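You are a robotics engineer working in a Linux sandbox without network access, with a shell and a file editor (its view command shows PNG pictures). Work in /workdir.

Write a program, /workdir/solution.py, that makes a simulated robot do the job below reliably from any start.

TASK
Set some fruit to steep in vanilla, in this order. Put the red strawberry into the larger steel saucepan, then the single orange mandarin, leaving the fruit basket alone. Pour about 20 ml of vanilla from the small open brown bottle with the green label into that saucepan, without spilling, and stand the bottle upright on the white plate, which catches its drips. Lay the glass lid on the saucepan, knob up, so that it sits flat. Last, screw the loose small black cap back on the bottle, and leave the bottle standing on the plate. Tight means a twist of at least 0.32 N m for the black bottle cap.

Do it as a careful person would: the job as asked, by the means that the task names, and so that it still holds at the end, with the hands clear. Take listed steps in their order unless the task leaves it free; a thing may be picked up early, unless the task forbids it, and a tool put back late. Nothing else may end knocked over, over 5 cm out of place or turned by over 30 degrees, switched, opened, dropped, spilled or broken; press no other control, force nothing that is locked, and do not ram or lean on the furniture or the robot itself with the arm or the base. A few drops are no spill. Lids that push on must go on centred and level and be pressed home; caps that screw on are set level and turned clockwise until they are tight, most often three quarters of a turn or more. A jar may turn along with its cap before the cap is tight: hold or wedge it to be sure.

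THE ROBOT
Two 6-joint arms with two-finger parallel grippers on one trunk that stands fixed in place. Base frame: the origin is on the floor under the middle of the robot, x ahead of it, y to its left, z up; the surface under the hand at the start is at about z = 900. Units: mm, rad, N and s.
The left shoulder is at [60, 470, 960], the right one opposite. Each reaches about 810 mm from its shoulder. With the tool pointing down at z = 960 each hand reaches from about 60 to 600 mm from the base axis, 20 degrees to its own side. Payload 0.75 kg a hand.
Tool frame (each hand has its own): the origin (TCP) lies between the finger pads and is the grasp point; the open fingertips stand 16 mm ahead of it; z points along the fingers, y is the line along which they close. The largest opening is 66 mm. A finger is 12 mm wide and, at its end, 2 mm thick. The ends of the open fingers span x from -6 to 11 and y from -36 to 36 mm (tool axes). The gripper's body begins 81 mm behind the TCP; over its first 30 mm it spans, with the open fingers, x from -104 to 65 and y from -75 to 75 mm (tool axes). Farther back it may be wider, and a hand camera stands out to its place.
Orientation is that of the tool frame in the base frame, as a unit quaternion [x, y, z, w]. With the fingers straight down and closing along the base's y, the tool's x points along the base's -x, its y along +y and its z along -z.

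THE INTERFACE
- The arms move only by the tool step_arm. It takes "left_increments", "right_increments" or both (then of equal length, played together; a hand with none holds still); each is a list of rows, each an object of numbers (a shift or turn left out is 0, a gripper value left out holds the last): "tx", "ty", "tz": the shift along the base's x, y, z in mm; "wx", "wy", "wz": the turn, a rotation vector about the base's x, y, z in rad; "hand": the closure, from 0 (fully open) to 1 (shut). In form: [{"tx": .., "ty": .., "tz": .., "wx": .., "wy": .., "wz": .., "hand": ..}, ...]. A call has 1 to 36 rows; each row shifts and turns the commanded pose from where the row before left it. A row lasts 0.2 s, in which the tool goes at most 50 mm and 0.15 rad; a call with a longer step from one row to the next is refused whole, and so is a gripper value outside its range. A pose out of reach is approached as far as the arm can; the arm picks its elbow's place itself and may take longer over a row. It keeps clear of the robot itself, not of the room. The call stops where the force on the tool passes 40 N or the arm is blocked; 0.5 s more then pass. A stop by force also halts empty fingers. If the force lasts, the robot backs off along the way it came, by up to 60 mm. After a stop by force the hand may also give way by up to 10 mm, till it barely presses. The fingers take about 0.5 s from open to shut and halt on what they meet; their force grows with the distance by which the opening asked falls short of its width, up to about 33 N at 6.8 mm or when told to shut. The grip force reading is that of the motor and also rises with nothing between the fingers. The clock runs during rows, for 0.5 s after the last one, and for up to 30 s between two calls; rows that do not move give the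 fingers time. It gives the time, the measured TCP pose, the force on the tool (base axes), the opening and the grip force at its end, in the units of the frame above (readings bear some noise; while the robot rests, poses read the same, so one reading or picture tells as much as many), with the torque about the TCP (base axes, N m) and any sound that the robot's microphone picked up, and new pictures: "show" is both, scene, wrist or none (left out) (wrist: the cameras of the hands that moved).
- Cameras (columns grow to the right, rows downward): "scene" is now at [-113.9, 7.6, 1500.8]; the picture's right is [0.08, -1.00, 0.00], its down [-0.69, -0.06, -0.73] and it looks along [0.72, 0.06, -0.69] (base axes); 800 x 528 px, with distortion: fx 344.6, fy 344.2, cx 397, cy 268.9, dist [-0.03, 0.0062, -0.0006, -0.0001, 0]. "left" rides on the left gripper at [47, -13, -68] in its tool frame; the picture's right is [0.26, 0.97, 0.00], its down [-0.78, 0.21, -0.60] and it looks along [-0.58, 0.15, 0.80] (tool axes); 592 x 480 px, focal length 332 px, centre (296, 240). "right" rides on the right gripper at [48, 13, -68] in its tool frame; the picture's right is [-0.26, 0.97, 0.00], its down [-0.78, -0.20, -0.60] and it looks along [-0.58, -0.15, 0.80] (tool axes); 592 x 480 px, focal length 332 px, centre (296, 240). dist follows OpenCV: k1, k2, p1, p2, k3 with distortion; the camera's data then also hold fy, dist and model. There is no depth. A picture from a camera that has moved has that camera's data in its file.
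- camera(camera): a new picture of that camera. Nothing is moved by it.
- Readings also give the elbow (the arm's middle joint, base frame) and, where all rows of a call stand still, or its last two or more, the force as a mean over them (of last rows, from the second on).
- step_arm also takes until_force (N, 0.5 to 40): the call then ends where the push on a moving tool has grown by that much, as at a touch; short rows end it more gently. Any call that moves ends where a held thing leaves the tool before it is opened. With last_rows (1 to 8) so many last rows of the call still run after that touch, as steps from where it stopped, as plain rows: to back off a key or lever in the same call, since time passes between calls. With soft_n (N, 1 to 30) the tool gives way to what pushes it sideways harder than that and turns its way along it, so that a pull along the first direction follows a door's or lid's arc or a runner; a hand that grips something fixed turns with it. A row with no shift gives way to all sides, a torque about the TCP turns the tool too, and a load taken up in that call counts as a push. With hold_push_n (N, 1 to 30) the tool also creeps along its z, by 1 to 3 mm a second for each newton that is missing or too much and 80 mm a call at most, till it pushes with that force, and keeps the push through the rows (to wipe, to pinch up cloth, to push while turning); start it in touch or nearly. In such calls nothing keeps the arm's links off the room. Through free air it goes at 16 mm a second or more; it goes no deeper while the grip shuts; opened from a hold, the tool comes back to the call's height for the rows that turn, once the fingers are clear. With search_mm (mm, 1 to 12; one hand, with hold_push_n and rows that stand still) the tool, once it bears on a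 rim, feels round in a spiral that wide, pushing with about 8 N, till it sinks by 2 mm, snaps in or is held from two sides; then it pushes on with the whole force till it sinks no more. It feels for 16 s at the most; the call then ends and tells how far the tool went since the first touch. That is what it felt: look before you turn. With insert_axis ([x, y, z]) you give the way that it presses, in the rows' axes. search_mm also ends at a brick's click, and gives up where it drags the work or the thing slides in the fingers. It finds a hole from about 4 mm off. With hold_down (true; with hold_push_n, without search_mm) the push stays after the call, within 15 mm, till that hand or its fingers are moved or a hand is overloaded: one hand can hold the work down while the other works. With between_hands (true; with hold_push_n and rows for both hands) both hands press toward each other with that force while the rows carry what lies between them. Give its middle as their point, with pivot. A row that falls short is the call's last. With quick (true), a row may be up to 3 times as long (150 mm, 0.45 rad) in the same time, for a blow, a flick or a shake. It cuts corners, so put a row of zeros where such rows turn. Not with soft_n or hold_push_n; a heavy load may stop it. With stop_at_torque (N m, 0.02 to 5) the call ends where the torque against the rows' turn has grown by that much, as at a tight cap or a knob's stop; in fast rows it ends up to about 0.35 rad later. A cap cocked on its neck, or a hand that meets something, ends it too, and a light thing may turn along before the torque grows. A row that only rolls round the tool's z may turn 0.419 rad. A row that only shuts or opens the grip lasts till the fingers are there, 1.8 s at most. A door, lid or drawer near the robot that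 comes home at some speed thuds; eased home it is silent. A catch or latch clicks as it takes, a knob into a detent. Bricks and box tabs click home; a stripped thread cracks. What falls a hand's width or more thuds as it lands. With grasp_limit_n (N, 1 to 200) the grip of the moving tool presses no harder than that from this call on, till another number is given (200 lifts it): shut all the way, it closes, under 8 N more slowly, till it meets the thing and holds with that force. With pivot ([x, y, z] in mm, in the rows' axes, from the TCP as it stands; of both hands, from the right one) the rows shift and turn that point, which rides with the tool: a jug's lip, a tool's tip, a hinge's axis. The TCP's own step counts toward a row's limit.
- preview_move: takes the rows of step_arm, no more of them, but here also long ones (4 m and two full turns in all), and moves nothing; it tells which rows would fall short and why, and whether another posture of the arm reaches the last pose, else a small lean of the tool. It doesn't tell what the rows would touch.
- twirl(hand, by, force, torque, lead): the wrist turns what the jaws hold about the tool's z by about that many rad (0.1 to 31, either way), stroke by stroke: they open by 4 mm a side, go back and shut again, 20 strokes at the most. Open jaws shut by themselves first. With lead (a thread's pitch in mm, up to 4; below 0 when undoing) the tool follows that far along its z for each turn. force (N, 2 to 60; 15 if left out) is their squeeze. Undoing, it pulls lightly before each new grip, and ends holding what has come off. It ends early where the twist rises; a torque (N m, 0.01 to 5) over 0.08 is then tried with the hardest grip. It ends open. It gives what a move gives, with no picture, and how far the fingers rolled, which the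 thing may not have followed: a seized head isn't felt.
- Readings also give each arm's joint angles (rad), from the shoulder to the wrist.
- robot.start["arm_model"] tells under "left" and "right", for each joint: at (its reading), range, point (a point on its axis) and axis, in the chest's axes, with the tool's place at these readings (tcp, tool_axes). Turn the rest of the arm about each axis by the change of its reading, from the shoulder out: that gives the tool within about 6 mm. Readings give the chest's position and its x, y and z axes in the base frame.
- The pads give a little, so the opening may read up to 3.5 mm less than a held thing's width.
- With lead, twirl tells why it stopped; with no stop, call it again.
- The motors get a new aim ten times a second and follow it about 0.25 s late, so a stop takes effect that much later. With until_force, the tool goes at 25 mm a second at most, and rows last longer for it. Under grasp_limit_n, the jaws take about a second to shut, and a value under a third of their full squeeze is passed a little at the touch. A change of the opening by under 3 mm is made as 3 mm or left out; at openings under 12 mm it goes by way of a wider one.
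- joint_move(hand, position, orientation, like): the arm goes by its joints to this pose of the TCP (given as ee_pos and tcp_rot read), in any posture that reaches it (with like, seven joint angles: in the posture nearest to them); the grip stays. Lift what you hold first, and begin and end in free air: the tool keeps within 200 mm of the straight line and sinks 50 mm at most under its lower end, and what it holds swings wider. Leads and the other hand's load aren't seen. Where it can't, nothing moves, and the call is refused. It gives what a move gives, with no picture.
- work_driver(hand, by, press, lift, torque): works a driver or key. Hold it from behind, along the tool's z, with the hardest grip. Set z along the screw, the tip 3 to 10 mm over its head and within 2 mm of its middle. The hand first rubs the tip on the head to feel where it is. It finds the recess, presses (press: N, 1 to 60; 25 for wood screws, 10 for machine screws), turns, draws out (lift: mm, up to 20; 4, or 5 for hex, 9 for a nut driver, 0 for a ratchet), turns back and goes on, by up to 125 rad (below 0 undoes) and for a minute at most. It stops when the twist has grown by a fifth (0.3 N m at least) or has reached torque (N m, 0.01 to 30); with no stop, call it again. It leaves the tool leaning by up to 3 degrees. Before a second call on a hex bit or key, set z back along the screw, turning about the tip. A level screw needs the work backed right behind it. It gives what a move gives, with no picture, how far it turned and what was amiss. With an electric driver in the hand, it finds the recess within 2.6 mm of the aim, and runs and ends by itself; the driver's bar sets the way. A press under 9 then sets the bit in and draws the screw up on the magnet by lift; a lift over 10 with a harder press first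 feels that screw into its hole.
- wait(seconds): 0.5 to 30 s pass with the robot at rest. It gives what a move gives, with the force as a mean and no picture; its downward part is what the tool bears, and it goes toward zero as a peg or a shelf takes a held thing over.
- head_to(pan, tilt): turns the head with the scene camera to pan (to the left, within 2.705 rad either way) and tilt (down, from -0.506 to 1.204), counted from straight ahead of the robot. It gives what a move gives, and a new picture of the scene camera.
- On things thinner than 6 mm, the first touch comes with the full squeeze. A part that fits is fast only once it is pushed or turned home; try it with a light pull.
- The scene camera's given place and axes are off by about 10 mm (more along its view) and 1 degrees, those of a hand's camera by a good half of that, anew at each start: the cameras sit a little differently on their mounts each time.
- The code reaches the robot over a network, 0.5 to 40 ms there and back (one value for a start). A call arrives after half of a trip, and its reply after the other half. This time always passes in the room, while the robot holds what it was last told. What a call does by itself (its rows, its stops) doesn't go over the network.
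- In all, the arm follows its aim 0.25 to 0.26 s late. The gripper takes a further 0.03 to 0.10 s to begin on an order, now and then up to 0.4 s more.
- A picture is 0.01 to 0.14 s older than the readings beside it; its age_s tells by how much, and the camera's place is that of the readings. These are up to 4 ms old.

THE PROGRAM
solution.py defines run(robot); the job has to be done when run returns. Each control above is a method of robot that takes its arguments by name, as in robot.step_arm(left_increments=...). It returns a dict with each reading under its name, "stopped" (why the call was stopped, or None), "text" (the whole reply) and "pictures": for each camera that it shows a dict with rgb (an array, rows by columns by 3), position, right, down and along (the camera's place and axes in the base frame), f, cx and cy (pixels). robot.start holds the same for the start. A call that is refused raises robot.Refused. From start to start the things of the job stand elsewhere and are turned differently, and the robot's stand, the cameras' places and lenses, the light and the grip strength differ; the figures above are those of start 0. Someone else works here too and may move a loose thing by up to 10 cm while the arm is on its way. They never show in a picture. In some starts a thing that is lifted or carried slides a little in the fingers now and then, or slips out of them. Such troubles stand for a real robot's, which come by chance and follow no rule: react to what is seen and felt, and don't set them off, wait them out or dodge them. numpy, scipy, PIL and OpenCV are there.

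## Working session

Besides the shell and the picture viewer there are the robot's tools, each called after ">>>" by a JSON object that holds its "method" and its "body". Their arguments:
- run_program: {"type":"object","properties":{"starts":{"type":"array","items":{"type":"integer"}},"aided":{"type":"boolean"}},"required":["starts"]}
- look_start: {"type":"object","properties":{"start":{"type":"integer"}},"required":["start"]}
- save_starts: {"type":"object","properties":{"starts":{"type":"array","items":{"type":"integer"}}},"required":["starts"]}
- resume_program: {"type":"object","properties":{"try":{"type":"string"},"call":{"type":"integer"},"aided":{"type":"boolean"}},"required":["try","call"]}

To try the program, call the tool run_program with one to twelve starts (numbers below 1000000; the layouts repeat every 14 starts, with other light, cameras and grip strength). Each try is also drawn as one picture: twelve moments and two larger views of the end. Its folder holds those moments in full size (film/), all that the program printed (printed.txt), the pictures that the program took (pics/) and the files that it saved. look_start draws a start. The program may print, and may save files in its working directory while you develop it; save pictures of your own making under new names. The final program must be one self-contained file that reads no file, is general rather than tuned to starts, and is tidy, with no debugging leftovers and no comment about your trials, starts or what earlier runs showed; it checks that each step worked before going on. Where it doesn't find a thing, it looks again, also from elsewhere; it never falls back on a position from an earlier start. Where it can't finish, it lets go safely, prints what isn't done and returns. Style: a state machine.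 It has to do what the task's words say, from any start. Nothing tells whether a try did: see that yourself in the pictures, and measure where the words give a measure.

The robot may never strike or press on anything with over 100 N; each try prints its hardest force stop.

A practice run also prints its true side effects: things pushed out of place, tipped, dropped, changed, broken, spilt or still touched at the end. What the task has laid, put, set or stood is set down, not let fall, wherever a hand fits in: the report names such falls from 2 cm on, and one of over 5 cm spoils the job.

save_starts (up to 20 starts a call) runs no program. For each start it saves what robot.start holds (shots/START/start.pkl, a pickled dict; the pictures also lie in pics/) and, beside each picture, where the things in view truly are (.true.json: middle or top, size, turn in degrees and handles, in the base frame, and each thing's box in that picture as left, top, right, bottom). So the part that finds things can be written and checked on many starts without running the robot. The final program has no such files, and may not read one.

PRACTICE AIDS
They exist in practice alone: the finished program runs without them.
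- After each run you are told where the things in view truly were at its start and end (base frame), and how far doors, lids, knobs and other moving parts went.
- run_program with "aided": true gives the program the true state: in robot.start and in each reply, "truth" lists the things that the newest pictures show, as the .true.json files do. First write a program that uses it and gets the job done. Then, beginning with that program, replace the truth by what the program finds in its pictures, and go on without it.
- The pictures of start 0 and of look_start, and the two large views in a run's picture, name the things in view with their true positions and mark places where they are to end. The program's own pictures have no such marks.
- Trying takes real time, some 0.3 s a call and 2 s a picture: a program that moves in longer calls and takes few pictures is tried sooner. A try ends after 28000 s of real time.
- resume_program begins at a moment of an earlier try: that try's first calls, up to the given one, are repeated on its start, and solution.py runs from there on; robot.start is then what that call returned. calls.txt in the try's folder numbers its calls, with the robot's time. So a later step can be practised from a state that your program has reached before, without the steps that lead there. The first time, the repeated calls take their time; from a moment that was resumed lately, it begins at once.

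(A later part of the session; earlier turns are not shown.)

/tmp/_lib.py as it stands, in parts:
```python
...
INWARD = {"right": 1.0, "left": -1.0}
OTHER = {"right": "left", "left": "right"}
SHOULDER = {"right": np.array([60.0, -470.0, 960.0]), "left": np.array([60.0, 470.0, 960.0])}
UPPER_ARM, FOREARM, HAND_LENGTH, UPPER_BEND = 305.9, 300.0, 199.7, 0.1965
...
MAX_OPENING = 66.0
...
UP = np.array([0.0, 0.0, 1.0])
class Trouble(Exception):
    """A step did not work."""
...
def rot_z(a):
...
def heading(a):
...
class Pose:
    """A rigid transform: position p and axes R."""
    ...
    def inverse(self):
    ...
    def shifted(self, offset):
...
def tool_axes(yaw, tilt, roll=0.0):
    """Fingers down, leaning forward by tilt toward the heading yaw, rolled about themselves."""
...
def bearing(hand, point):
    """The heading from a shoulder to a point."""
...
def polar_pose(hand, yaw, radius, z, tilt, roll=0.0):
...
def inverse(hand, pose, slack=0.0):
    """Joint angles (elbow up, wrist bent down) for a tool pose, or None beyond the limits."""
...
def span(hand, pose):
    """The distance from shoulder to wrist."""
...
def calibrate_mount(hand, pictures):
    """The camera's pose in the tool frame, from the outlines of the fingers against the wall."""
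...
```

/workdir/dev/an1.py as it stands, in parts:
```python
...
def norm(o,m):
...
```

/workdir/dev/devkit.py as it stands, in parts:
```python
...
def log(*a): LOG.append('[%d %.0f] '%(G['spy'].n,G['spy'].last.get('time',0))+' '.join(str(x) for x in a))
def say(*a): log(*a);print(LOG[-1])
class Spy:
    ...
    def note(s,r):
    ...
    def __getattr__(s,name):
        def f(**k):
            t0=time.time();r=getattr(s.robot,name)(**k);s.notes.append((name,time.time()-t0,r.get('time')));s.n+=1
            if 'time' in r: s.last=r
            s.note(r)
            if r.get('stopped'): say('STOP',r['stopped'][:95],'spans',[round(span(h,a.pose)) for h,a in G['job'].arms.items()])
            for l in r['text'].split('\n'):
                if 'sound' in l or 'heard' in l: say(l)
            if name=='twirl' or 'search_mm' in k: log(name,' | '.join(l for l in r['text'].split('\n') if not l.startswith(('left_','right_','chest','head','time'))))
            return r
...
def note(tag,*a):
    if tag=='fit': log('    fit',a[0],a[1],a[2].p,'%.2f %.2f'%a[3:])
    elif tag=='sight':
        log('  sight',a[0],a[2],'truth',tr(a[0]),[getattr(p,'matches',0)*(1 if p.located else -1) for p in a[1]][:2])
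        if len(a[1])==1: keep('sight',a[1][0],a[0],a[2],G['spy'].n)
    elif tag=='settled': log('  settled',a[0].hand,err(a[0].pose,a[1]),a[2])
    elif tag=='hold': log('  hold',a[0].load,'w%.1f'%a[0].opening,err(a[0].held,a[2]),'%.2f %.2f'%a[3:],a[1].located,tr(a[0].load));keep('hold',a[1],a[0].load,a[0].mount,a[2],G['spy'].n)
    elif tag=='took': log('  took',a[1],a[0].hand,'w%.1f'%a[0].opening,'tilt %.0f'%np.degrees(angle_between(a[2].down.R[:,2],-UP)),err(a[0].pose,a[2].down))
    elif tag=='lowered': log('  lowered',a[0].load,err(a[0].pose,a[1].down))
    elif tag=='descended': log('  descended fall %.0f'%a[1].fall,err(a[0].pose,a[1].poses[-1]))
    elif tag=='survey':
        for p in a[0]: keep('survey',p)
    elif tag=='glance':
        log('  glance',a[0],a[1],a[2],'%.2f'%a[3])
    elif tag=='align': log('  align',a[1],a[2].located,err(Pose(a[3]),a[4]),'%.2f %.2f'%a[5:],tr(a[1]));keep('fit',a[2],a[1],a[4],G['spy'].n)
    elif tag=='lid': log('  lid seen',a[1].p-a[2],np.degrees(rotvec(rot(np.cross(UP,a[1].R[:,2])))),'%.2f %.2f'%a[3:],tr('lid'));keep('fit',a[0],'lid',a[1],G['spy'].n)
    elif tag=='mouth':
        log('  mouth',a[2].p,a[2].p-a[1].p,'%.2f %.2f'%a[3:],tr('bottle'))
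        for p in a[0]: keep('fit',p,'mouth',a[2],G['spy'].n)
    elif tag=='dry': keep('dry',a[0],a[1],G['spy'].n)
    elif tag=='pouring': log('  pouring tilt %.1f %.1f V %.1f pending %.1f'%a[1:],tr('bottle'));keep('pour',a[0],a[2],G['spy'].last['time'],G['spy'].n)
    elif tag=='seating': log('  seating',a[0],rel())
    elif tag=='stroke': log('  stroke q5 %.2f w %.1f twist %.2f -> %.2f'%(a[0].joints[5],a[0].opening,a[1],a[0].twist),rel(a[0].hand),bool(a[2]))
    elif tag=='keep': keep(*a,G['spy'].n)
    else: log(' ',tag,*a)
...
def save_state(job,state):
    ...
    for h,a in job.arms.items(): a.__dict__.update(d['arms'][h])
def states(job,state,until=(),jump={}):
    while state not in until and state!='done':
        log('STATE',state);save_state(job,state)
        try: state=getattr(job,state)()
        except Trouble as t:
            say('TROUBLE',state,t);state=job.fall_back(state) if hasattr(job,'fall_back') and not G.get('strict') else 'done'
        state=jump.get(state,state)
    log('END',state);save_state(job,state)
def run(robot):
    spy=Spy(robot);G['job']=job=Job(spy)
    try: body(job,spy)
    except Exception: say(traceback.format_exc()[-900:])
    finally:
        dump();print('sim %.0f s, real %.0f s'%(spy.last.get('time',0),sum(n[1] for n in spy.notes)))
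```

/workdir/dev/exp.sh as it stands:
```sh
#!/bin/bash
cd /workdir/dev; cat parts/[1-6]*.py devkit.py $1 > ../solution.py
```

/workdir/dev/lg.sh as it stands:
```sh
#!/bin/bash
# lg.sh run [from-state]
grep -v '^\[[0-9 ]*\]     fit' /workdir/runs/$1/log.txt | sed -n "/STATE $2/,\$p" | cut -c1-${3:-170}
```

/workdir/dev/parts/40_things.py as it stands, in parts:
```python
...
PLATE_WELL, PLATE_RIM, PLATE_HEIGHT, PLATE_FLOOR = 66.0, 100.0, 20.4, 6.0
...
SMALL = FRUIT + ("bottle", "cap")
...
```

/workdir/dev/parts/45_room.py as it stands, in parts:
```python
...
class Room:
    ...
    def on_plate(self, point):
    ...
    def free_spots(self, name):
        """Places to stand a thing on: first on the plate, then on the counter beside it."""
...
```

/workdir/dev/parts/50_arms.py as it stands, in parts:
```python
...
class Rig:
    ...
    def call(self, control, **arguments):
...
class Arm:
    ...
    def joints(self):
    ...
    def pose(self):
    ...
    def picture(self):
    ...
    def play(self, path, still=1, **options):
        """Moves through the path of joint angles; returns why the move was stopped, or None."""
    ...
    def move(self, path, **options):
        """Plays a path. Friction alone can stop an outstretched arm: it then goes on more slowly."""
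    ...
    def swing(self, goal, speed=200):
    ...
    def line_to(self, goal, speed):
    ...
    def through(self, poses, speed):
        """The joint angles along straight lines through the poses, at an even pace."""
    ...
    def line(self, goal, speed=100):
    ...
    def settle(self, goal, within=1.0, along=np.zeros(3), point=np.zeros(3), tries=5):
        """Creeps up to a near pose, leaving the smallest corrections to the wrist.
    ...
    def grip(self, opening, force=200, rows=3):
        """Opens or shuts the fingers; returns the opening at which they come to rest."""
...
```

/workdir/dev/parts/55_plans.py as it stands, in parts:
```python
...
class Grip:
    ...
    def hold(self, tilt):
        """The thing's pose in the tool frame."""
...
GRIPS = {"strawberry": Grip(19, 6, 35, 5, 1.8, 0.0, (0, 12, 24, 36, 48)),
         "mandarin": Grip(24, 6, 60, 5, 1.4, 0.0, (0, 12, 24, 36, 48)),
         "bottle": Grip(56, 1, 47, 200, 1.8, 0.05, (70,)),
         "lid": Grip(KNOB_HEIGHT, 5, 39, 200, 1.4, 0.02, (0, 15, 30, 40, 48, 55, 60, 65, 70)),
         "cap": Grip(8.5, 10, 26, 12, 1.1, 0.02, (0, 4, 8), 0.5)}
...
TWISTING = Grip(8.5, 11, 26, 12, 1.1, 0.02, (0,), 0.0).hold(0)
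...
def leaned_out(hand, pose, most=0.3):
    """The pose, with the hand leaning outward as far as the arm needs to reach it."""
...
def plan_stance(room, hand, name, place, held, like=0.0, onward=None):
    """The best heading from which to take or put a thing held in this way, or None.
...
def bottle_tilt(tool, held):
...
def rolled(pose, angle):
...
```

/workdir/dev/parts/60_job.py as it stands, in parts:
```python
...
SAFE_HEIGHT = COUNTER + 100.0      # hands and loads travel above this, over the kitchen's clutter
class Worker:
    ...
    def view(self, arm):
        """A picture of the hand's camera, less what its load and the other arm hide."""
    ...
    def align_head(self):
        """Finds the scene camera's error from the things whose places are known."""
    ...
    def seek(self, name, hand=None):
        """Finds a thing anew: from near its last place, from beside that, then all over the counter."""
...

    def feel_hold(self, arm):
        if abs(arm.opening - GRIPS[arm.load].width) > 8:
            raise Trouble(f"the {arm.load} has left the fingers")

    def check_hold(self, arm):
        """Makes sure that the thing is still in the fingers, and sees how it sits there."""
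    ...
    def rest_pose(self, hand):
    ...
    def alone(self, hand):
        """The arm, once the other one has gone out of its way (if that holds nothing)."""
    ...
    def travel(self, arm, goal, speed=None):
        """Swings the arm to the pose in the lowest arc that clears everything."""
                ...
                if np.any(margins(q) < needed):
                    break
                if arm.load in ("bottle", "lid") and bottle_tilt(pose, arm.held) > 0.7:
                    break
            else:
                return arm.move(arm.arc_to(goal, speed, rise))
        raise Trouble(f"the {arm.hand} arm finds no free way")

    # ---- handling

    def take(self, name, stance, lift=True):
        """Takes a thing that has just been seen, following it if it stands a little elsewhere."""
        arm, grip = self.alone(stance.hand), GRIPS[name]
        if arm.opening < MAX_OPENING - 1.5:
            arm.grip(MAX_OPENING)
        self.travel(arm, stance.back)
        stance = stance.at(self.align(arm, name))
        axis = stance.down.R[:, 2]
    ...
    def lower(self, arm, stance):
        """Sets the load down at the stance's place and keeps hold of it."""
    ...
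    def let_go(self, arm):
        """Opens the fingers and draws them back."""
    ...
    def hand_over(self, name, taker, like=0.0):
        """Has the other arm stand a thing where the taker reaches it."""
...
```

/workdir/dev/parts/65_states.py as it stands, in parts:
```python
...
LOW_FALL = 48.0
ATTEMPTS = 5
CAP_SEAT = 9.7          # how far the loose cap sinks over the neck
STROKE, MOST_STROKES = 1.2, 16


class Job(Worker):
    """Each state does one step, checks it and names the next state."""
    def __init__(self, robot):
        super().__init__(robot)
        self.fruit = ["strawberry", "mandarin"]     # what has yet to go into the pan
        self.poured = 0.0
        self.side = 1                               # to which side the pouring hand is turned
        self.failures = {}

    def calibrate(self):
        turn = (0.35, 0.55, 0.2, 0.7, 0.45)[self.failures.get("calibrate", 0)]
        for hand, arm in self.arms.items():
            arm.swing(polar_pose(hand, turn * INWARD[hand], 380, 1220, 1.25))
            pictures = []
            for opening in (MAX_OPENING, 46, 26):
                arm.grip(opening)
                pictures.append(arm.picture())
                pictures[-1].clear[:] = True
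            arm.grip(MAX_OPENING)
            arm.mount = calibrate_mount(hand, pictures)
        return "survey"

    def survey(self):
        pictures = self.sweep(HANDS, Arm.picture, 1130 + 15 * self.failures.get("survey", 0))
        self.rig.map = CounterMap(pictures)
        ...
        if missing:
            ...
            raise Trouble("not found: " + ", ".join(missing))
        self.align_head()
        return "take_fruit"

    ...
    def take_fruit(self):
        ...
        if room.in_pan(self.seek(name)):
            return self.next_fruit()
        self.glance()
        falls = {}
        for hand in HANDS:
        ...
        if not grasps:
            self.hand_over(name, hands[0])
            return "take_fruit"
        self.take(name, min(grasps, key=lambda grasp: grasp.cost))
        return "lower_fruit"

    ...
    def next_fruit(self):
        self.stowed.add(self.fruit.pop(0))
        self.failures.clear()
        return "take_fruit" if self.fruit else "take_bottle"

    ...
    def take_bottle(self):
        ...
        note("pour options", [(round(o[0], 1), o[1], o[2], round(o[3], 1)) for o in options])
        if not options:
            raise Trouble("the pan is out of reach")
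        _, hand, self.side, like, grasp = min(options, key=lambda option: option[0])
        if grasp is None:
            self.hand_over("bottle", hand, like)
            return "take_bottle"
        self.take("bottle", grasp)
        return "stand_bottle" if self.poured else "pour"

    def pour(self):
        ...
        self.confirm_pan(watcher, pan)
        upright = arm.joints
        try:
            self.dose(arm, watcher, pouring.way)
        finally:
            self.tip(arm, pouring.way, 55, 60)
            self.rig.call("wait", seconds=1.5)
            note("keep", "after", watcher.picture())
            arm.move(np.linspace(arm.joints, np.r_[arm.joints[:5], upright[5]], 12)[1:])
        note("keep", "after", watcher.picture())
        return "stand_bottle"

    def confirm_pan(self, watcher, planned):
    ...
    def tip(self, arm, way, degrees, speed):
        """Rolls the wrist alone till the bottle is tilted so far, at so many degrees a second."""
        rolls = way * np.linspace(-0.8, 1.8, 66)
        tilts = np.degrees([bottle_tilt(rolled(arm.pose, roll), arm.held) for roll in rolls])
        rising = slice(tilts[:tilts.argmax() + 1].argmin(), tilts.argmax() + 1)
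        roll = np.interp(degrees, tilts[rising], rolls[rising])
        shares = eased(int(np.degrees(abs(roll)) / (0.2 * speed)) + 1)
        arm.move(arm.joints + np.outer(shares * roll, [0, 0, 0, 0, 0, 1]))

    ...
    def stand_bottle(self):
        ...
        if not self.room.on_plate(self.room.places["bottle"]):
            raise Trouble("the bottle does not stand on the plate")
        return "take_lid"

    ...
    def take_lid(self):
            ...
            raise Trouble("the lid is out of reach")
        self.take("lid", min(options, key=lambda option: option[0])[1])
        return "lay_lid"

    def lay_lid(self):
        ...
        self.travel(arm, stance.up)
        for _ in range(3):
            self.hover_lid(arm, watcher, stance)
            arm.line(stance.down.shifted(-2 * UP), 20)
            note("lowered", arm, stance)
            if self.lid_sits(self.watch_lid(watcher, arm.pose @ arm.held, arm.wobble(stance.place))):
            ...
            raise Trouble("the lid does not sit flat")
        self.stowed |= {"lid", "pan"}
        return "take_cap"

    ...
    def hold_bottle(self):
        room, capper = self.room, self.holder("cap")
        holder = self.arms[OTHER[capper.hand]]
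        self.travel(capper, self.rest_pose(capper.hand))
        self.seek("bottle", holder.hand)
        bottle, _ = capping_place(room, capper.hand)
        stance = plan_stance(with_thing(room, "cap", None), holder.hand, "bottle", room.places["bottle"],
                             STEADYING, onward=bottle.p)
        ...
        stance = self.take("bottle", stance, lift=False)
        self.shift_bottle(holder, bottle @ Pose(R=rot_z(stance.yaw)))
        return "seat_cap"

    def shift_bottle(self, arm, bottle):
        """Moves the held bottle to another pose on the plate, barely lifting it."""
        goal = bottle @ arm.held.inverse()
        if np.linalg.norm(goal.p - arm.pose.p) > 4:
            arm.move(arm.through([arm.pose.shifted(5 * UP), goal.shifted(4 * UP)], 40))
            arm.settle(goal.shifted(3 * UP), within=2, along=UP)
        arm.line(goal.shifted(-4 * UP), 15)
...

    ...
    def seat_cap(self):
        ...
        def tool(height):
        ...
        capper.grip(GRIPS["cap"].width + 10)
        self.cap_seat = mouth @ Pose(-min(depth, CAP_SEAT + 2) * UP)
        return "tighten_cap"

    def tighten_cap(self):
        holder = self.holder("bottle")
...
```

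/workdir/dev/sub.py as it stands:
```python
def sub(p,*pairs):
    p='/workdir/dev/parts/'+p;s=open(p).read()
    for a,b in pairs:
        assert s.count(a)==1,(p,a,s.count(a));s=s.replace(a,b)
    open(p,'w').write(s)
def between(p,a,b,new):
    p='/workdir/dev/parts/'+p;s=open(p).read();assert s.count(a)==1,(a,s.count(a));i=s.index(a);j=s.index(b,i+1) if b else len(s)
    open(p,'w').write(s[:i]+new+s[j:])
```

```bash
cd /workdir/dev; cat > /tmp/ed.py <<'E'
from sub import *
sub('65_states.py',
('''        self.poured = 0.0
''','''        self.poured = 0.0                           # ml
        self.done = set()                           # of "poured", "stood", "covered", "tight", "left"
        self.cap_seat = None                        # the cap's pose, once it sits on the neck
'''),
('''    def calibrate(self):''','''    def next_state(self):
        """The state that carries on from what is done and what the hands hold."""
        loads = [arm.load for arm in self.arms.values()]
        if not self.room.places:
            return "survey" if "calibrated" in self.done else "calibrate"
        if self.fruit:
            return "lower_fruit" if self.fruit[0] in loads else "take_fruit"
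        if "stood" not in self.done:
            return "take_bottle" if "bottle" not in loads else "stand_bottle" if "poured" in self.done else "pour"
        if "covered" not in self.done:
            return "lay_lid" if "lid" in loads else "take_lid"
        if "tight" in self.done:
            return "leave_bottle" if "bottle" in loads else "done" if "left" in self.done else "inspect"
        if "cap" not in loads and self.cap_seat is None:
            return "take_cap"
        return "hold_bottle" if "bottle" not in loads else "seat_cap" if "cap" in loads else "tighten_cap"

    def calibrate(self):'''),
('''            arm.mount = calibrate_mount(hand, pictures)
        return "survey"''','''            arm.mount = calibrate_mount(hand, pictures)
        self.done.add("calibrated")'''),
('''        self.align_head()
        return "take_fruit"''','''        self.align_head()'''),
('''            self.hand_over(name, hands[0])
            return "take_fruit"
        self.take(name, min(grasps, key=lambda grasp: grasp.cost))
        return "lower_fruit"''','''            return self.hand_over(name, hands[0])
        self.take(name, min(grasps, key=lambda grasp: grasp.cost))'''),
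('''        return self.next_fruit()

    def next_fruit''','''        self.next_fruit()

    def next_fruit'''),
('''        self.failures.clear()
        return "take_fruit" if self.fruit else "take_bottle"''','''        self.failures.clear()'''),
('''            self.hand_over("bottle", hand, like)
            return "take_bottle"
        self.take("bottle", grasp)
        return "stand_bottle" if self.poured else "pour"''','''            return self.hand_over("bottle", hand, like)
        self.take("bottle", grasp)'''),
('''        upright = arm.joints
        try:
            self.dose(arm, watcher, pouring.way)
        finally:
            self.tip(arm, pouring.way, 55, 60)
            self.rig.call("wait", seconds=1.5)
            note("keep", "after", watcher.picture())
            arm.move(np.linspace(arm.joints, np.r_[arm.joints[:5], upright[5]], 12)[1:])
        note("keep", "after", watcher.picture())
        return "stand_bottle"
''','''        note("dry", self.view(watcher), pan)
        self.dose(arm, watcher, pouring.way)
        self.done.add("poured")
        self.tip(arm, pouring.way, 55, 60)
        self.rig.call("wait", seconds=1.5)
        note("keep", "after", watcher.picture())
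        self.tip(arm, pouring.way, 0, 30)
        note("keep", "after", watcher.picture())
'''),
('rolls = way * np.linspace(-0.8, 1.8, 66)','rolls = way * np.linspace(-2.2, 1.8, 101)'),
('''        rising = slice(tilts[:tilts.argmax() + 1].argmin(), tilts.argmax() + 1)
''','''        rising = slice(tilts.argmin(), tilts.argmin() + 55)
'''),
('''            raise Trouble("the bottle does not stand on the plate")
        return "take_lid"''','''            raise Trouble("the bottle does not stand on the plate")
        self.done.add("stood")'''),
('''        self.take("lid", min(options, key=lambda option: option[0])[1])
        return "lay_lid"''','''        self.take("lid", min(options, key=lambda option: option[0])[1])'''),
('''        self.stowed |= {"lid", "pan"}
        return "take_cap"''','''        self.stowed |= {"lid", "pan"}
        self.done.add("covered")'''),
('''        if not options:
            raise Trouble("the cap is out of reach")
        self.take("cap", min(options, key=lambda option: option[0])[1])
        return "hold_bottle"''','''        if not options:
            self.done.discard("stood")
            raise Trouble("the bottle leaves no room to take the cap")
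        self.take("cap", min(options, key=lambda option: option[0])[1])'''),
('''        room, capper = self.room, self.holder("cap")
        holder = self.arms[OTHER[capper.hand]]
        self.travel(capper, self.rest_pose(capper.hand))
        self.seek("bottle", holder.hand)
''','''        room, capper = self.room, self.holder("cap")
        holder = self.arms[OTHER[capper.hand]]
        self.travel(capper, self.rest_pose(capper.hand))
        self.seek("plate", holder.hand)
        self.seek("bottle", holder.hand)
'''),
('''        self.shift_bottle(holder, bottle @ Pose(R=rot_z(stance.yaw)))
        return "seat_cap"''','''        self.shift_bottle(holder, bottle @ Pose(R=rot_z(stance.yaw)))'''),
('''        goal = bottle @ arm.held.inverse()
        if np.linalg.norm(goal.p - arm.pose.p) > 4:
            arm.move(arm.through([arm.pose.shifted(5 * UP), goal.shifted(4 * UP)], 40))''',
'''        goal = bottle @ arm.held.inverse()
        lift = 5 if self.room.on_plate(self.room.places["bottle"]) else 35
        if np.linalg.norm(goal.p - arm.pose.p) > 4:
            arm.move(arm.through([arm.pose.shifted(lift * UP), goal.shifted(lift * UP)], 40))'''),
('''        for _ in range(3):
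            capper.line(tool(-CAP_SEAT - 4), 15)
            depth''','''        for _ in range(3):
            capper.line(tool(-CAP_SEAT - 4), 15)
            self.check_hold(capper)
            depth'''),
('''-min(depth, CAP_SEAT + 2) * UP)
        return "tighten_cap"''','''-min(depth, CAP_SEAT + 2) * UP)'''),
('STROKE, MOST_STROKES = 1.2, 16\n','''STROKE, MOST_STROKES = 1.2, 14
LEAST_TURN = 2.0        # a cap that binds sooner is cocked
FIRM_TWIST = 0.52       # N m as read: the asked 0.32, the wrist's own friction and a margin
ROLL = np.array([0, 0, 0, 0, 0, 1.0])
'''),
('np.outer(shares * roll, [0, 0, 0, 0, 0, 1])','np.outer(shares * roll, ROLL)'),
)
between('65_states.py','    def tighten_cap(self):',None,'''    def stroke(self, capper, way):
        """Takes the cap anew and turns it. Returns how far it turned, and whether it then bound."""
        start = rolled(self.cap_seat @ TWISTING.inverse(), -way * STROKE / 2)
        capper.grip(GRIPS["cap"].width + 10, rows=1)
        capper.line(start, 300)
        capper.settle(start, within=1.2, point=TWISTING.p, tries=2)
        if abs(capper.grip(0, rows=1) - GRIPS["cap"].width) > 3:
            self.cap_seat = None
            raise Trouble("the cap is not on the neck")
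        first = capper.joints
        path = first + np.outer(np.linspace(0, way * STROKE, 13)[1:], ROLL)
        stopped = capper.play(path, stop_at_torque=0.3 if way > 0 else 1.0)
        note("stroke", capper, 0, stopped)
        return abs(capper.joints[5] - first[5]), bool(stopped)

    def wrench(self, capper):
        """Turns on by small steps; tells whether the twist has become firm."""
        for _ in range(14):
            capper.play([capper.joints + 0.02 * ROLL], still=3)
            note("stroke", capper, 0, None)
            if capper.twist > FIRM_TWIST:
                return True
        return False

    def tighten_cap(self):
        holder = self.holder("bottle")
        capper, turned = self.arms[OTHER[holder.hand]], 0.0
        for _ in range(MOST_STROKES):
            self.feel_hold(holder)
            angle, bound = self.stroke(capper, 1)
            turned += angle
            if bound and turned < LEAST_TURN:
                break
            if bound and self.wrench(capper):
                return self.done.add("tight")
        for _ in range(min(int(turned / STROKE) + 1, 5)):
            self.stroke(capper, -1)
        capper.load, capper.held, self.cap_seat = "cap", TWISTING, None
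        raise Trouble("the cap does not run on its thread")

    def leave_bottle(self):
        holder = self.holder("bottle")
        self.rise(self.arms[OTHER[holder.hand]])
        self.alone(holder.hand)
        axes = (holder.pose @ holder.held).R
        self.shift_bottle(holder, Pose(self.room.places["plate"] + PLATE_FLOOR * UP,
                                       rot_z(np.arctan2(axes[1, 0], axes[0, 0]))))
        self.let_go(holder)

    def inspect(self):
        if not self.room.on_plate(self.seek("bottle")):
            self.done.discard("stood")
            raise Trouble("the bottle does not stand on the plate")
        self.done.add("left")

    # ---- when a step has not worked

    def recover(self):
        """Brings the hands into free air, without what has slipped from them."""
        for arm in self.arms.values():
            if arm.load and not self.still_holds(arm):
                arm.load = None
        loads = [arm.load for arm in self.arms.values()]
        capping = "stood" in self.done and ("cap" in loads or self.cap_seat is not None)
        for arm in sorted(self.arms.values(), key=lambda arm: -arm.pose.p[2]):
            if arm.load == "bottle" and "stood" not in self.done:
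                self.tip(arm, np.sign((arm.pose @ arm.held).R[:, 2] @ arm.pose.R[:, 1]), 0, 45)
            elif arm.load == "bottle":
                if not capping:
                    self.leave_bottle()
                continue
            self.rise(arm)

    def set_down(self, arm):
        """Stands the load on a free spot, where the arm reaches one; else where it is."""
        name = arm.load
        if name != "bottle" or "stood" not in self.done:
            spots = (plan_stance(self.room, arm.hand, name, spot, arm.held, arm.joints[3])
                     for spot in self.room.free_spots(name) if name in SMALL or not self.room.on_plate(spot))
            stance = next(filter(None, spots), None)
            if stance is not None:
                self.lower(arm, stance)
        self.let_go(arm)

    def clear_hands(self):
        for arm in sorted(self.arms.values(), key=lambda arm: -arm.pose.p[2]):
            try:
                if arm.load:
                    self.set_down(arm)
                self.travel(arm, self.rest_pose(arm.hand))
            except Trouble as trouble:
                print(f"The {arm.hand} hand could not be brought to rest: {trouble}.")

    def left_undone(self):
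        steps = {"poured": "pour the vanilla", "stood": "stand the bottle on the plate",
                 "covered": "lay the lid on the saucepan", "tight": "screw the cap on",
                 "left": "leave the bottle on the plate"}
        return ([f"put the {name} into the saucepan" for name in self.fruit]
                + [text for step, text in steps.items() if step not in self.done])

    def work(self):
        state = self.next_state()
        for _ in range(MOST_STEPS):
            note("state", state)
            try:
                getattr(self, state)()
                state = self.next_state()
            except (Trouble, np.linalg.LinAlgError, cv2.error) as trouble:
                print(f"{state}: {trouble}")
                note("trouble", state, trouble)
                self.failures[state] = self.failures.get(state, 0) + 1
                if self.failures[state] > ATTEMPTS:
                    break
                state = "recover"
            if state == "done":
                break
        self.clear_hands()
        undone = self.left_undone()
        print("Not done: " + "; ".join(undone) + "." if undone else f"Done, with about {self.poured:.0f} ml poured.")


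def run(robot):
    Job(robot).work()
''')
sub('65_states.py',('ATTEMPTS = 5\n','ATTEMPTS, MOST_STEPS = 5, 90\n'))
sub('60_job.py',
('''    def feel_hold(self, arm):
        if abs(arm.opening - GRIPS[arm.load].width) > 8:
''','''    def still_holds(self, arm):
        return abs(arm.opening - GRIPS[arm.load].width) < 8

    def feel_hold(self, arm):
        if not self.still_holds(arm):
'''),
('''    # ---- handling
''','''    def rise(self, arm):
        """Straight up out of whatever the hand is near; an empty one opens a little first."""
        if not arm.load:
            arm.grip(min(arm.opening + 12, MAX_OPENING))
        height = np.clip(SAFE_HEIGHT + 90 - arm.pose.p[2], 0, 110)
        if height > 5:
            arm.move(arm.through([leaned_out(arm.hand, arm.pose.shifted(share * height * UP), 0.6)
                                  for share in (0.25, 0.5, 0.75, 1)], 60))

    # ---- handling
'''))
E
PYTHONPATH=. python /tmp/ed.py
python - <<'E'
s=open('/workdir/dev/devkit.py').read()
i=s.index('def states(');j=s.index('def run(')
s=s[:i]+'''class Halt(Exception): pass
def states(job,until=(),hook=None):
    G['until'],G['hook']=until,hook
    try: job.work()
    except Halt: log('END')
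'''+s[j:]
s=s.replace("    elif tag=='keep':","""    elif tag=='state':
        log('STATE',a[0]);save_state(G['job'],a[0])
        if a[0] in G['until'] or a[0]=='recover' and G.get('strict'): raise Halt
    elif tag=='trouble': log('TROUBLE',*a)
    elif tag=='keep':""")
open('/workdir/dev/devkit.py','w').write(s)
E
cat > e14.py <<'E'
def empty(job,spy):
    arm=job.holder('bottle');job.alone(arm.hand)
    way=G['way']
    spot=polar_pose(arm.hand,-0.1*INWARD[arm.hand],480,1060,0).p
    job.travel(arm,Pose(spot,tool_axes(bearing(arm.hand,spot)+0.35*job.side,np.radians(70))))
    job.tip(arm,way,85,40);arm.move(arm.joints+np.outer(np.linspace(0,0.8*way,8)[1:],ROLL));job.rig.call('wait',seconds=9);say('emptied',np.degrees(bottle_tilt(arm.pose,arm.held)))
def body(job,spy):
    G['strict']=1
    dose=job.dose
    def d(arm,watcher,way): G['way']=way;dose(arm,watcher,way)
    job.__class__.dose0=Job.dose
    def dose(self,arm,watcher,way): G['way']=way;self.dose0(arm,watcher,way)
    Job.dose=dose
    states(job,['stand_bottle'])
    if 'poured' in job.done: say('poured',job.poured);empty(job,spy)
E
./exp.sh e14.py; cat e6.py; python -c "import lib"
```

```text
def body(rig,spy):
    R=rig.arms['right']
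    bottle=at_height(spy.truth['vanilla extract bottle']['centre'],900)
    yaw=bearing('right',bottle)-0.4;G=Pose(bottle+[0,0,53],tool_axes(yaw,np.radians(60)))
    pre=G.shifted(-70*G.R[:,2]+[0,0,10])
    R.swing(pre.shifted([0,0,100]));R.line(pre);R.line(G,50);print(R.grip(0))
    R.line(G.shifted([0,0,100]),80)
    R.swing(polar_pose('right',0.2,560,1010,np.radians(75),-1.0).turned(np.array([0,0,-0.4]),SHOULDER['right']+560*heading(0.2)),150)
    R.play([R.joints-[0,0,0,0,0,0.12*k] for k in range(1,14)]);rig.call('wait',seconds=8);print(spy.truth['vanilla extract bottle'])
```

```bash
cd /workdir/dev; python - <<'E'
from sub import *
sub('65_states.py',('self.tip(arm, np.sign((arm.pose @ arm.held).R[:, 2] @ arm.pose.R[:, 1]), 0, 45)','self.tip(arm, 1, 0, 45)'))
E
./exp.sh e14.py
```

```text
(no output)
```

>>> {"method": "run_program", "body": {"starts": [3,31], "aided": true}}

```text
start 3: the program ran to its end; ended at 142 s after 93 calls; force stops 5, the hardest at 40 N; side effects: strawberry was let fall 3 cm into its place; picture: runs/019_start3/film.png
truly, at the start (base frame, mm): strawberry middle [320.0, -243.0, 922.0], turned -131.0 degrees; saucepan middle [693.0, 30.0, 949.0], turned 0.0 degrees; mandarin middle [566.0, 181.0, 923.0], turned 89.0 degrees; vanilla extract bottle middle [500.0, -159.0, 962.0], turned 170.0 degrees; side plate middle [395.0, -10.0, 910.0], turned -90.0 degrees; saucepan lid middle [371.0, 237.0, 929.0], turned 81.0 degrees; silicone spatula middle [430.0, 500.0, 906.0], turned -90.0 degrees; ramekin middle [650.0, -410.0, 923.0], turned -90.0 degrees; hob power key middle [644.0, 505.0, 903.0], slid to -0.0 (shut 0.0, open 2.0); hob plus key middle [644.0, 542.0, 903.0], slid to -0.0 (shut 0.0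, open 2.0); hob minus key middle [644.0, 570.0, 903.0], slid to -0.0 (shut 0.0, open 2.0)
truly, at the end (base frame, mm): strawberry middle [656.0, 7.0, 927.0], turned -110.0 degrees; saucepan middle [693.0, 30.0, 949.0], turned 0.0 degrees; mandarin middle [566.0, 181.0, 923.0], turned 89.0 degrees; vanilla extract bottle middle [500.0, -159.0, 962.0], turned 170.0 degrees; side plate middle [395.0, -10.0, 910.0], turned -90.0 degrees; saucepan lid middle [371.0, 237.0, 929.0], turned 81.0 degrees; spoon middle [690.0, -135.0, 909.0], turned 2.0 degrees; teaspoon middle [680.0, -200.0, 907.0], turned -4.0 degrees; black bottle cap middle [395.0, -62.0, 914.0], turned -90.0 degrees; measuring cup middle [704.0, 253.0, 928.0], turned -125.0 degrees; dial middle [890.0, -150.0, 948.0], turned to 0.0 degrees (shut 0.0, open 355.0); kitchen timer middle [890.0, -150.0, 917.0], turned -90.0 degrees; whisk middle [730.0, -290.0, 927.0], turned 3.0 degrees; lid middle [930.0, 200.0, 1031.0], turned -65.0 degrees; double cream carton middle [930.0, 200.0, 966.0], turned -65.0 degrees; measuring jug middle [1000.0, 30.0, 972.0], turned -110.0 degrees
truly, parts that move: hob power key slides from 0 (shut) to 2 (open) mm: -0 at the start, -0 to -0 on the way, -0 at the end; hob plus key slides from 0 (shut) to 2 (open) mm: -0 at the start, -0 to -0 on the way, -0 at the end; hob minus key slides from 0 (shut) to 2 (open) mm: -0 at the start, -0 to -0 on the way, -0 at the end; back right ring key slides from 0 (shut) to 2 (open) mm: -0 at the start, -0 to -0 on the way, -0 at the end; top baking drawer slides from 0 (shut) to 380 (open) mm: 0 at the start, 0 to 0 on the way, 0 at the end; front right ring key slides from 0 (shut) to 2 (open) mm: -0 at the start, -0 to -0 on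 the way, -0 at the end; dial turns from 0 (shut) to 355 (open) degrees: 0 at the start, 0 to 0 on the way, 0 at the end
[87 134] STOP stopped in row 8 (left hand): the force on the tool passed its limit at 40 N (the readings are  spans [505, 591]
[90 138] STOP stopped in row 4 (left hand): the force on the tool passed its limit at 40 N (the readings are  spans [505, 597]
[91 140] STOP stopped in row 4 (left hand): the force on the tool passed its limit at 40 N (the readings are  spans [505, 596]
[92 141] STOP stopped in row 4 (left hand): the force on the tool passed its limit at 40 N (the readings are  spans [505, 595]
[93 142] STOP stopped in row 5 (left hand): the force on the tool passed its limit at 40 N (the readings are  spans [505, 595]
lower_fruit: the left arm was stopped: stopped in row 5 (left hand): the force on the tool passed its limit at 40 N (the readings are from after the stop); the commanded pose is now the measured one
sim 142 s, real 214 s

start 31: the program ran to its end; ended at 139 s after 90 calls; force stops 6, the hardest at 40 N; side effects: none; picture: runs/019_start31/film.png
truly, at the start (base frame, mm): strawberry middle [320.0, -243.0, 922.0], turned -131.0 degrees; saucepan middle [693.0, 30.0, 949.0], turned 0.0 degrees; mandarin middle [566.0, 181.0, 923.0], turned 89.0 degrees; vanilla extract bottle middle [500.0, -159.0, 962.0], turned 170.0 degrees; side plate middle [395.0, -10.0, 910.0], turned -90.0 degrees; saucepan lid middle [371.0, 237.0, 929.0], turned 81.0 degrees; silicone spatula middle [430.0, 500.0, 906.0], turned -90.0 degrees; black bottle cap middle [395.0, -62.0, 914.0], turned -90.0 degrees
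truly, at the end (base frame, mm): strawberry middle [603.0, 6.0, 921.0], turned -79.0 degrees; saucepan middle [693.0, 30.0, 949.0], turned 0.0 degrees; mandarin middle [566.0, 181.0, 923.0], turned 89.0 degrees; vanilla extract bottle middle [500.0, -159.0, 962.0], turned 170.0 degrees; side plate middle [395.0, -10.0, 910.0], turned -90.0 degrees; saucepan lid middle [371.0, 237.0, 929.0], turned 81.0 degrees; spoon middle [690.0, -135.0, 909.0], turned 2.0 degrees; teaspoon middle [680.0, -200.0, 907.0], turned -4.0 degrees; black bottle cap middle [395.0, -62.0, 914.0], turned -90.0 degrees; measuring cup middle [704.0, 253.0, 928.0], turned -125.0 degrees; dial middle [890.0, -150.0, 948.0], turned to 0.0 degrees (shut 0.0, open 355.0); kitchen timer middle [890.0, -150.0, 917.0], turned -90.0 degrees; whisk middle [730.0, -290.0, 927.0], turned 3.0 degrees; lid middle [930.0, 200.0, 1031.0], turned -65.0 degrees; double cream carton middle [930.0, 200.0, 966.0], turned -65.0 degrees; measuring jug middle [1000.0, 30.0, 972.0], turned -110.0 degrees
truly, parts that move: hob power key slides from 0 (shut) to 2 (open) mm: -0 at the start, -0 to -0 on the way, -0 at the end; hob plus key slides from 0 (shut) to 2 (open) mm: -0 at the start, -0 to -0 on the way, -0 at the end; hob minus key slides from 0 (shut) to 2 (open) mm: -0 at the start, -0 to -0 on the way, -0 at the end; top baking drawer slides from 0 (shut) to 380 (open) mm: 0 at the start, 0 to 0 on the way, 0 at the end; dial turns from 0 (shut) to 355 (open) degrees: 0 at the start, 0 to 0 on the way, 0 at the end; back right ring key slides from 0 (shut) to 2 (open) mm: -0 at the start, -0 to -0 on the way, -0 at the end
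[83 129] STOP stopped in row 10 (left hand): the force on the tool passed its limit at 40 N (the readings are spans [503, 592]
[84 131] STOP stopped in row 4 (left hand): the force on the tool passed its limit at 40 N (the readings are  spans [503, 596]
[87 135] STOP stopped in row 4 (left hand): the force on the tool passed its limit at 40 N (the readings are  spans [503, 598]
[88 136] STOP stopped in row 4 (left hand): the force on the tool passed its limit at 40 N (the readings are  spans [503, 597]
[89 138] STOP stopped in row 5 (left hand): the force on the tool passed its limit at 40 N (the readings are  spans [503, 596]
[90 139] STOP stopped in row 4 (left hand): the force on the tool passed its limit at 40 N (the readings are  spans [503, 596]
lower_fruit: the left arm was stopped: stopped in row 4 (left hand): the force on the tool passed its limit at 40 N (the readings are from after the stop); the commanded pose is now the measured one
sim 139 s, real 216 s
```

```bash
cd /workdir/dev; ./lg.sh 019_start3 pour 120; ./lg.sh 019_start31 pour 120
```

```text
(no output)
```

```bash
cd /workdir/dev; ./lg.sh 019_start3 take_fruit 150 | tail -32; ./lg.sh 019_start31 lower_fruit 150; tail -14 ../runs/019_start3/calls.txt
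```

```text
[50 83]   settled right [-0.6 -0.9 -1.7] [ 0.   0.2 -0.2] 0
[52 84]   align strawberry True [-1.  -0.3  0. ] [0. 0. 0.] 0.90 1.00 ([320.0, -243.0, 922.0], 0)
[53 85]   settled right [0.8 1.3 0.1] [ 0.  -0.1  0. ] 1
[54 89]   took strawberry right w37.1 tilt 24 [0.5 0.5 1.3] [ 0.   0.1 -0.1]
[56 91]   hold strawberry w37.1 [-0.4  0.  -1. ] [0. 0. 0.] 0.77 0.73 True ([319.0, -243.0, 943.0], 0)
[58 94]   hold strawberry w37.1 [-0.4 -0.  -0.9] [0. 0. 0.] 0.68 0.77 False ([408.0, 6.0, 950.0], 0)
[59 96]   settled right [-0.7 -0.8 -2.2] [-0.2  0.   0.1] 0
[60 98]   lowered strawberry [-1.4 -1.  -1.6] [-0.5  0.3  0. ]
[63 101]   align strawberry True [1.  1.1 0. ] [0. 0. 0.] 0.88 1.00 ([411.0, 7.0, 928.0], 0)
[63 101] STATE take_fruit
[66 109]   sight strawberry [408.3   2.8 906. ] truth ([411.0, 7.0, 928.0], 0) [1087]
[69 111]   align strawberry True [ 1.  -1.7  0. ] [0. 0. 0.] 0.80 1.00 ([411.0, 7.0, 928.0], 0)
[70 113]   settled left [ 1.2 -2.3 -2.5] [0.1 0.2 0.1] 0
[72 114]   align strawberry False [2.4 0.6 0. ] [0. 0. 0.] 0.65 1.00 ([411.0, 7.0, 928.0], 0)
[73 115]   settled left [1.  0.3 0.4] [0.3 0.5 0.1] 1
[74 120]   took strawberry left w32.6 tilt 24 [-1.9 -0.6  2.2] [ 0.6  0.5 -0.2]
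[76 121]   hold strawberry w32.6 [-0.4  0.  -0.9] [0. 0. 0.] 0.61 0.65 False ([411.0, 7.0, 947.0], 1)
[76 121] STATE lower_fruit
[78 124]   sight pan [608.8  25.4 900. ] truth ([693.0, 30.0, 949.0], 0) [788]
[79 124]   hold strawberry w32.6 [2.9 0.  5.9] [0. 0. 0.] 0.69 0.73 True ([527.0, 98.0, 1089.0], 1)
[81 127]   sight pan [608.   28.1 900. ] truth ([693.0, 30.0, 949.0], 0) [0]
[86 132]   settled left [-0.1 -0.8  5.8] [-0.4 -0.3 -0.1] 4
[87 134] STOP stopped in row 8 (left hand): the force on the tool passed its limit at 40 N (the readings are  spans [505, 591]
[88 136]   descended fall 40 [ 0.1 -0.3 -2.2] [0.4 0.2 0.1]
[89 137] TRUTH moved strawberry [646.0, 15.0, 971.0] [656.0, 7.0, 927.0] 0 tcp [array([ 357. , -427.5, 1166.6]), array([647.1,  12.7, 974.9])]
[90 138] STOP stopped in row 4 (left hand): the force on the tool passed its limit at 40 N (the readings are  spans [505, 597]
[91 140] STOP stopped in row 4 (left hand): the force on the tool passed its limit at 40 N (the readings are  spans [505, 596]
[92 141] STOP stopped in row 4 (left hand): the force on the tool passed its limit at 40 N (the readings are  spans [505, 595]
[93 142] STOP stopped in row 5 (left hand): the force on the tool passed its limit at 40 N (the readings are  spans [505, 595]
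[93 142] TROUBLE lower_fruit the left arm was stopped: stopped in row 5 (left hand): the force on the tool passed its limit at 40 N (the readings are 
[93 142] STATE recover
[93 142] END
[76 120] STATE lower_fruit
[78 122]   sight pan [608.6  25.3 900. ] truth ([693.0, 30.0, 949.0], 0) [788]
[79 122]   hold strawberry w32.6 [2.5 0.  5.1] [0. 0. 0.] 0.58 0.69 True ([523.0, 96.0, 1085.0], 14)
[81 125]   sight pan None truth ([693.0, 30.0, 949.0], 0) [0]
[82 126]   settled left [-1.2 -0.4 -0.9] [0.3 0.5 0.2] 1
[83 129] STOP stopped in row 10 (left hand): the force on the tool passed its limit at 40 N (the readings are spans [503, 592]
[84 131] STOP stopped in row 4 (left hand): the force on the tool passed its limit at 40 N (the readings are  spans [503, 596]
[85 133]   descended fall 41 [-0.5 -0.4 -4.3] [ 0.5  0.3 -0. ]
[86 134] TRUTH moved strawberry [647.0, 16.0, 974.0] [603.0, 6.0, 921.0] 121 tcp [array([ 356.9, -426.8, 1166. ]), array([647.9,  12.2, 977. ])]
[87 135] STOP stopped in row 4 (left hand): the force on the tool passed its limit at 40 N (the readings are  spans [503, 598]
[88 136] STOP stopped in row 4 (left hand): the force on the tool passed its limit at 40 N (the readings are  spans [503, 597]
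[89 138] STOP stopped in row 5 (left hand): the force on the tool passed its limit at 40 N (the readings are  spans [503, 596]
[90 139] STOP stopped in row 4 (left hand): the force on the tool passed its limit at 40 N (the readings are  spans [503, 596]
[90 139] TROUBLE lower_fruit the left arm was stopped: stopped in row 4 (left hand): the force on the tool passed its limit at 40 N (the readings are 
[90 139] STATE recover
[90 139] END
80 126.7 s step_arm
81 126.7 s camera
82 127.9 s step_arm
83 128.8 s step_arm
84 129.8 s step_arm
85 130.8 s step_arm
86 131.9 s step_arm
87 134.4 s step_arm
88 135.7 s step_arm
89 137.2 s step_arm
90 138.4 s step_arm
91 139.6 s step_arm
92 140.8 s step_arm
93 142.2 s step_arm
```

```bash
cd /workdir/dev; cat > e15.py <<'E'
def body(job,spy):
    for hand,arm in job.arms.items():
        def pose(s,h=170):
            R=tool_axes(0.3*INWARD[hand],0.9);return Pose(SHOULDER[hand]+np.sqrt(s*s-h*h)*heading(0.3*INWARD[hand])+h*UP+HAND_LENGTH*R[:,2],R)
        arm.swing(pose(530));out=[]
        for s in (550,570,580,586,591,596,600,596,591,586,580,570,550):
            st=arm.play(arm.line_to(pose(s),30),still=3);out.append('%d:%d%s'%(span(hand,arm.pose),np.linalg.norm(spy.last[hand+'_contact_force']),'!'*bool(st)))
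        print(hand,' '.join(out))
E
./exp.sh e15.py; sed -i "s/if r.get('stopped'): say('STOP'/if r.get('stopped'): log('STOP'/" devkit.py; ./exp.sh e15.py; grep -h STOP ../runs/01[1-9]*/log.txt | grep -o 'spans.*' | tr '\n' ' '
```

```text
spans [503, 599] spans [599, 592] spans [600, 573] spans [599, 581] spans [600, 580] spans [600, 574] spans [521, 579] spans [505, 591] spans [505, 597] spans [505, 596] spans [505, 595] spans [505, 595] spans [503, 592] spans [503, 596] spans [503, 598] spans [503, 597] spans [503, 596] spans [503, 596] 
```

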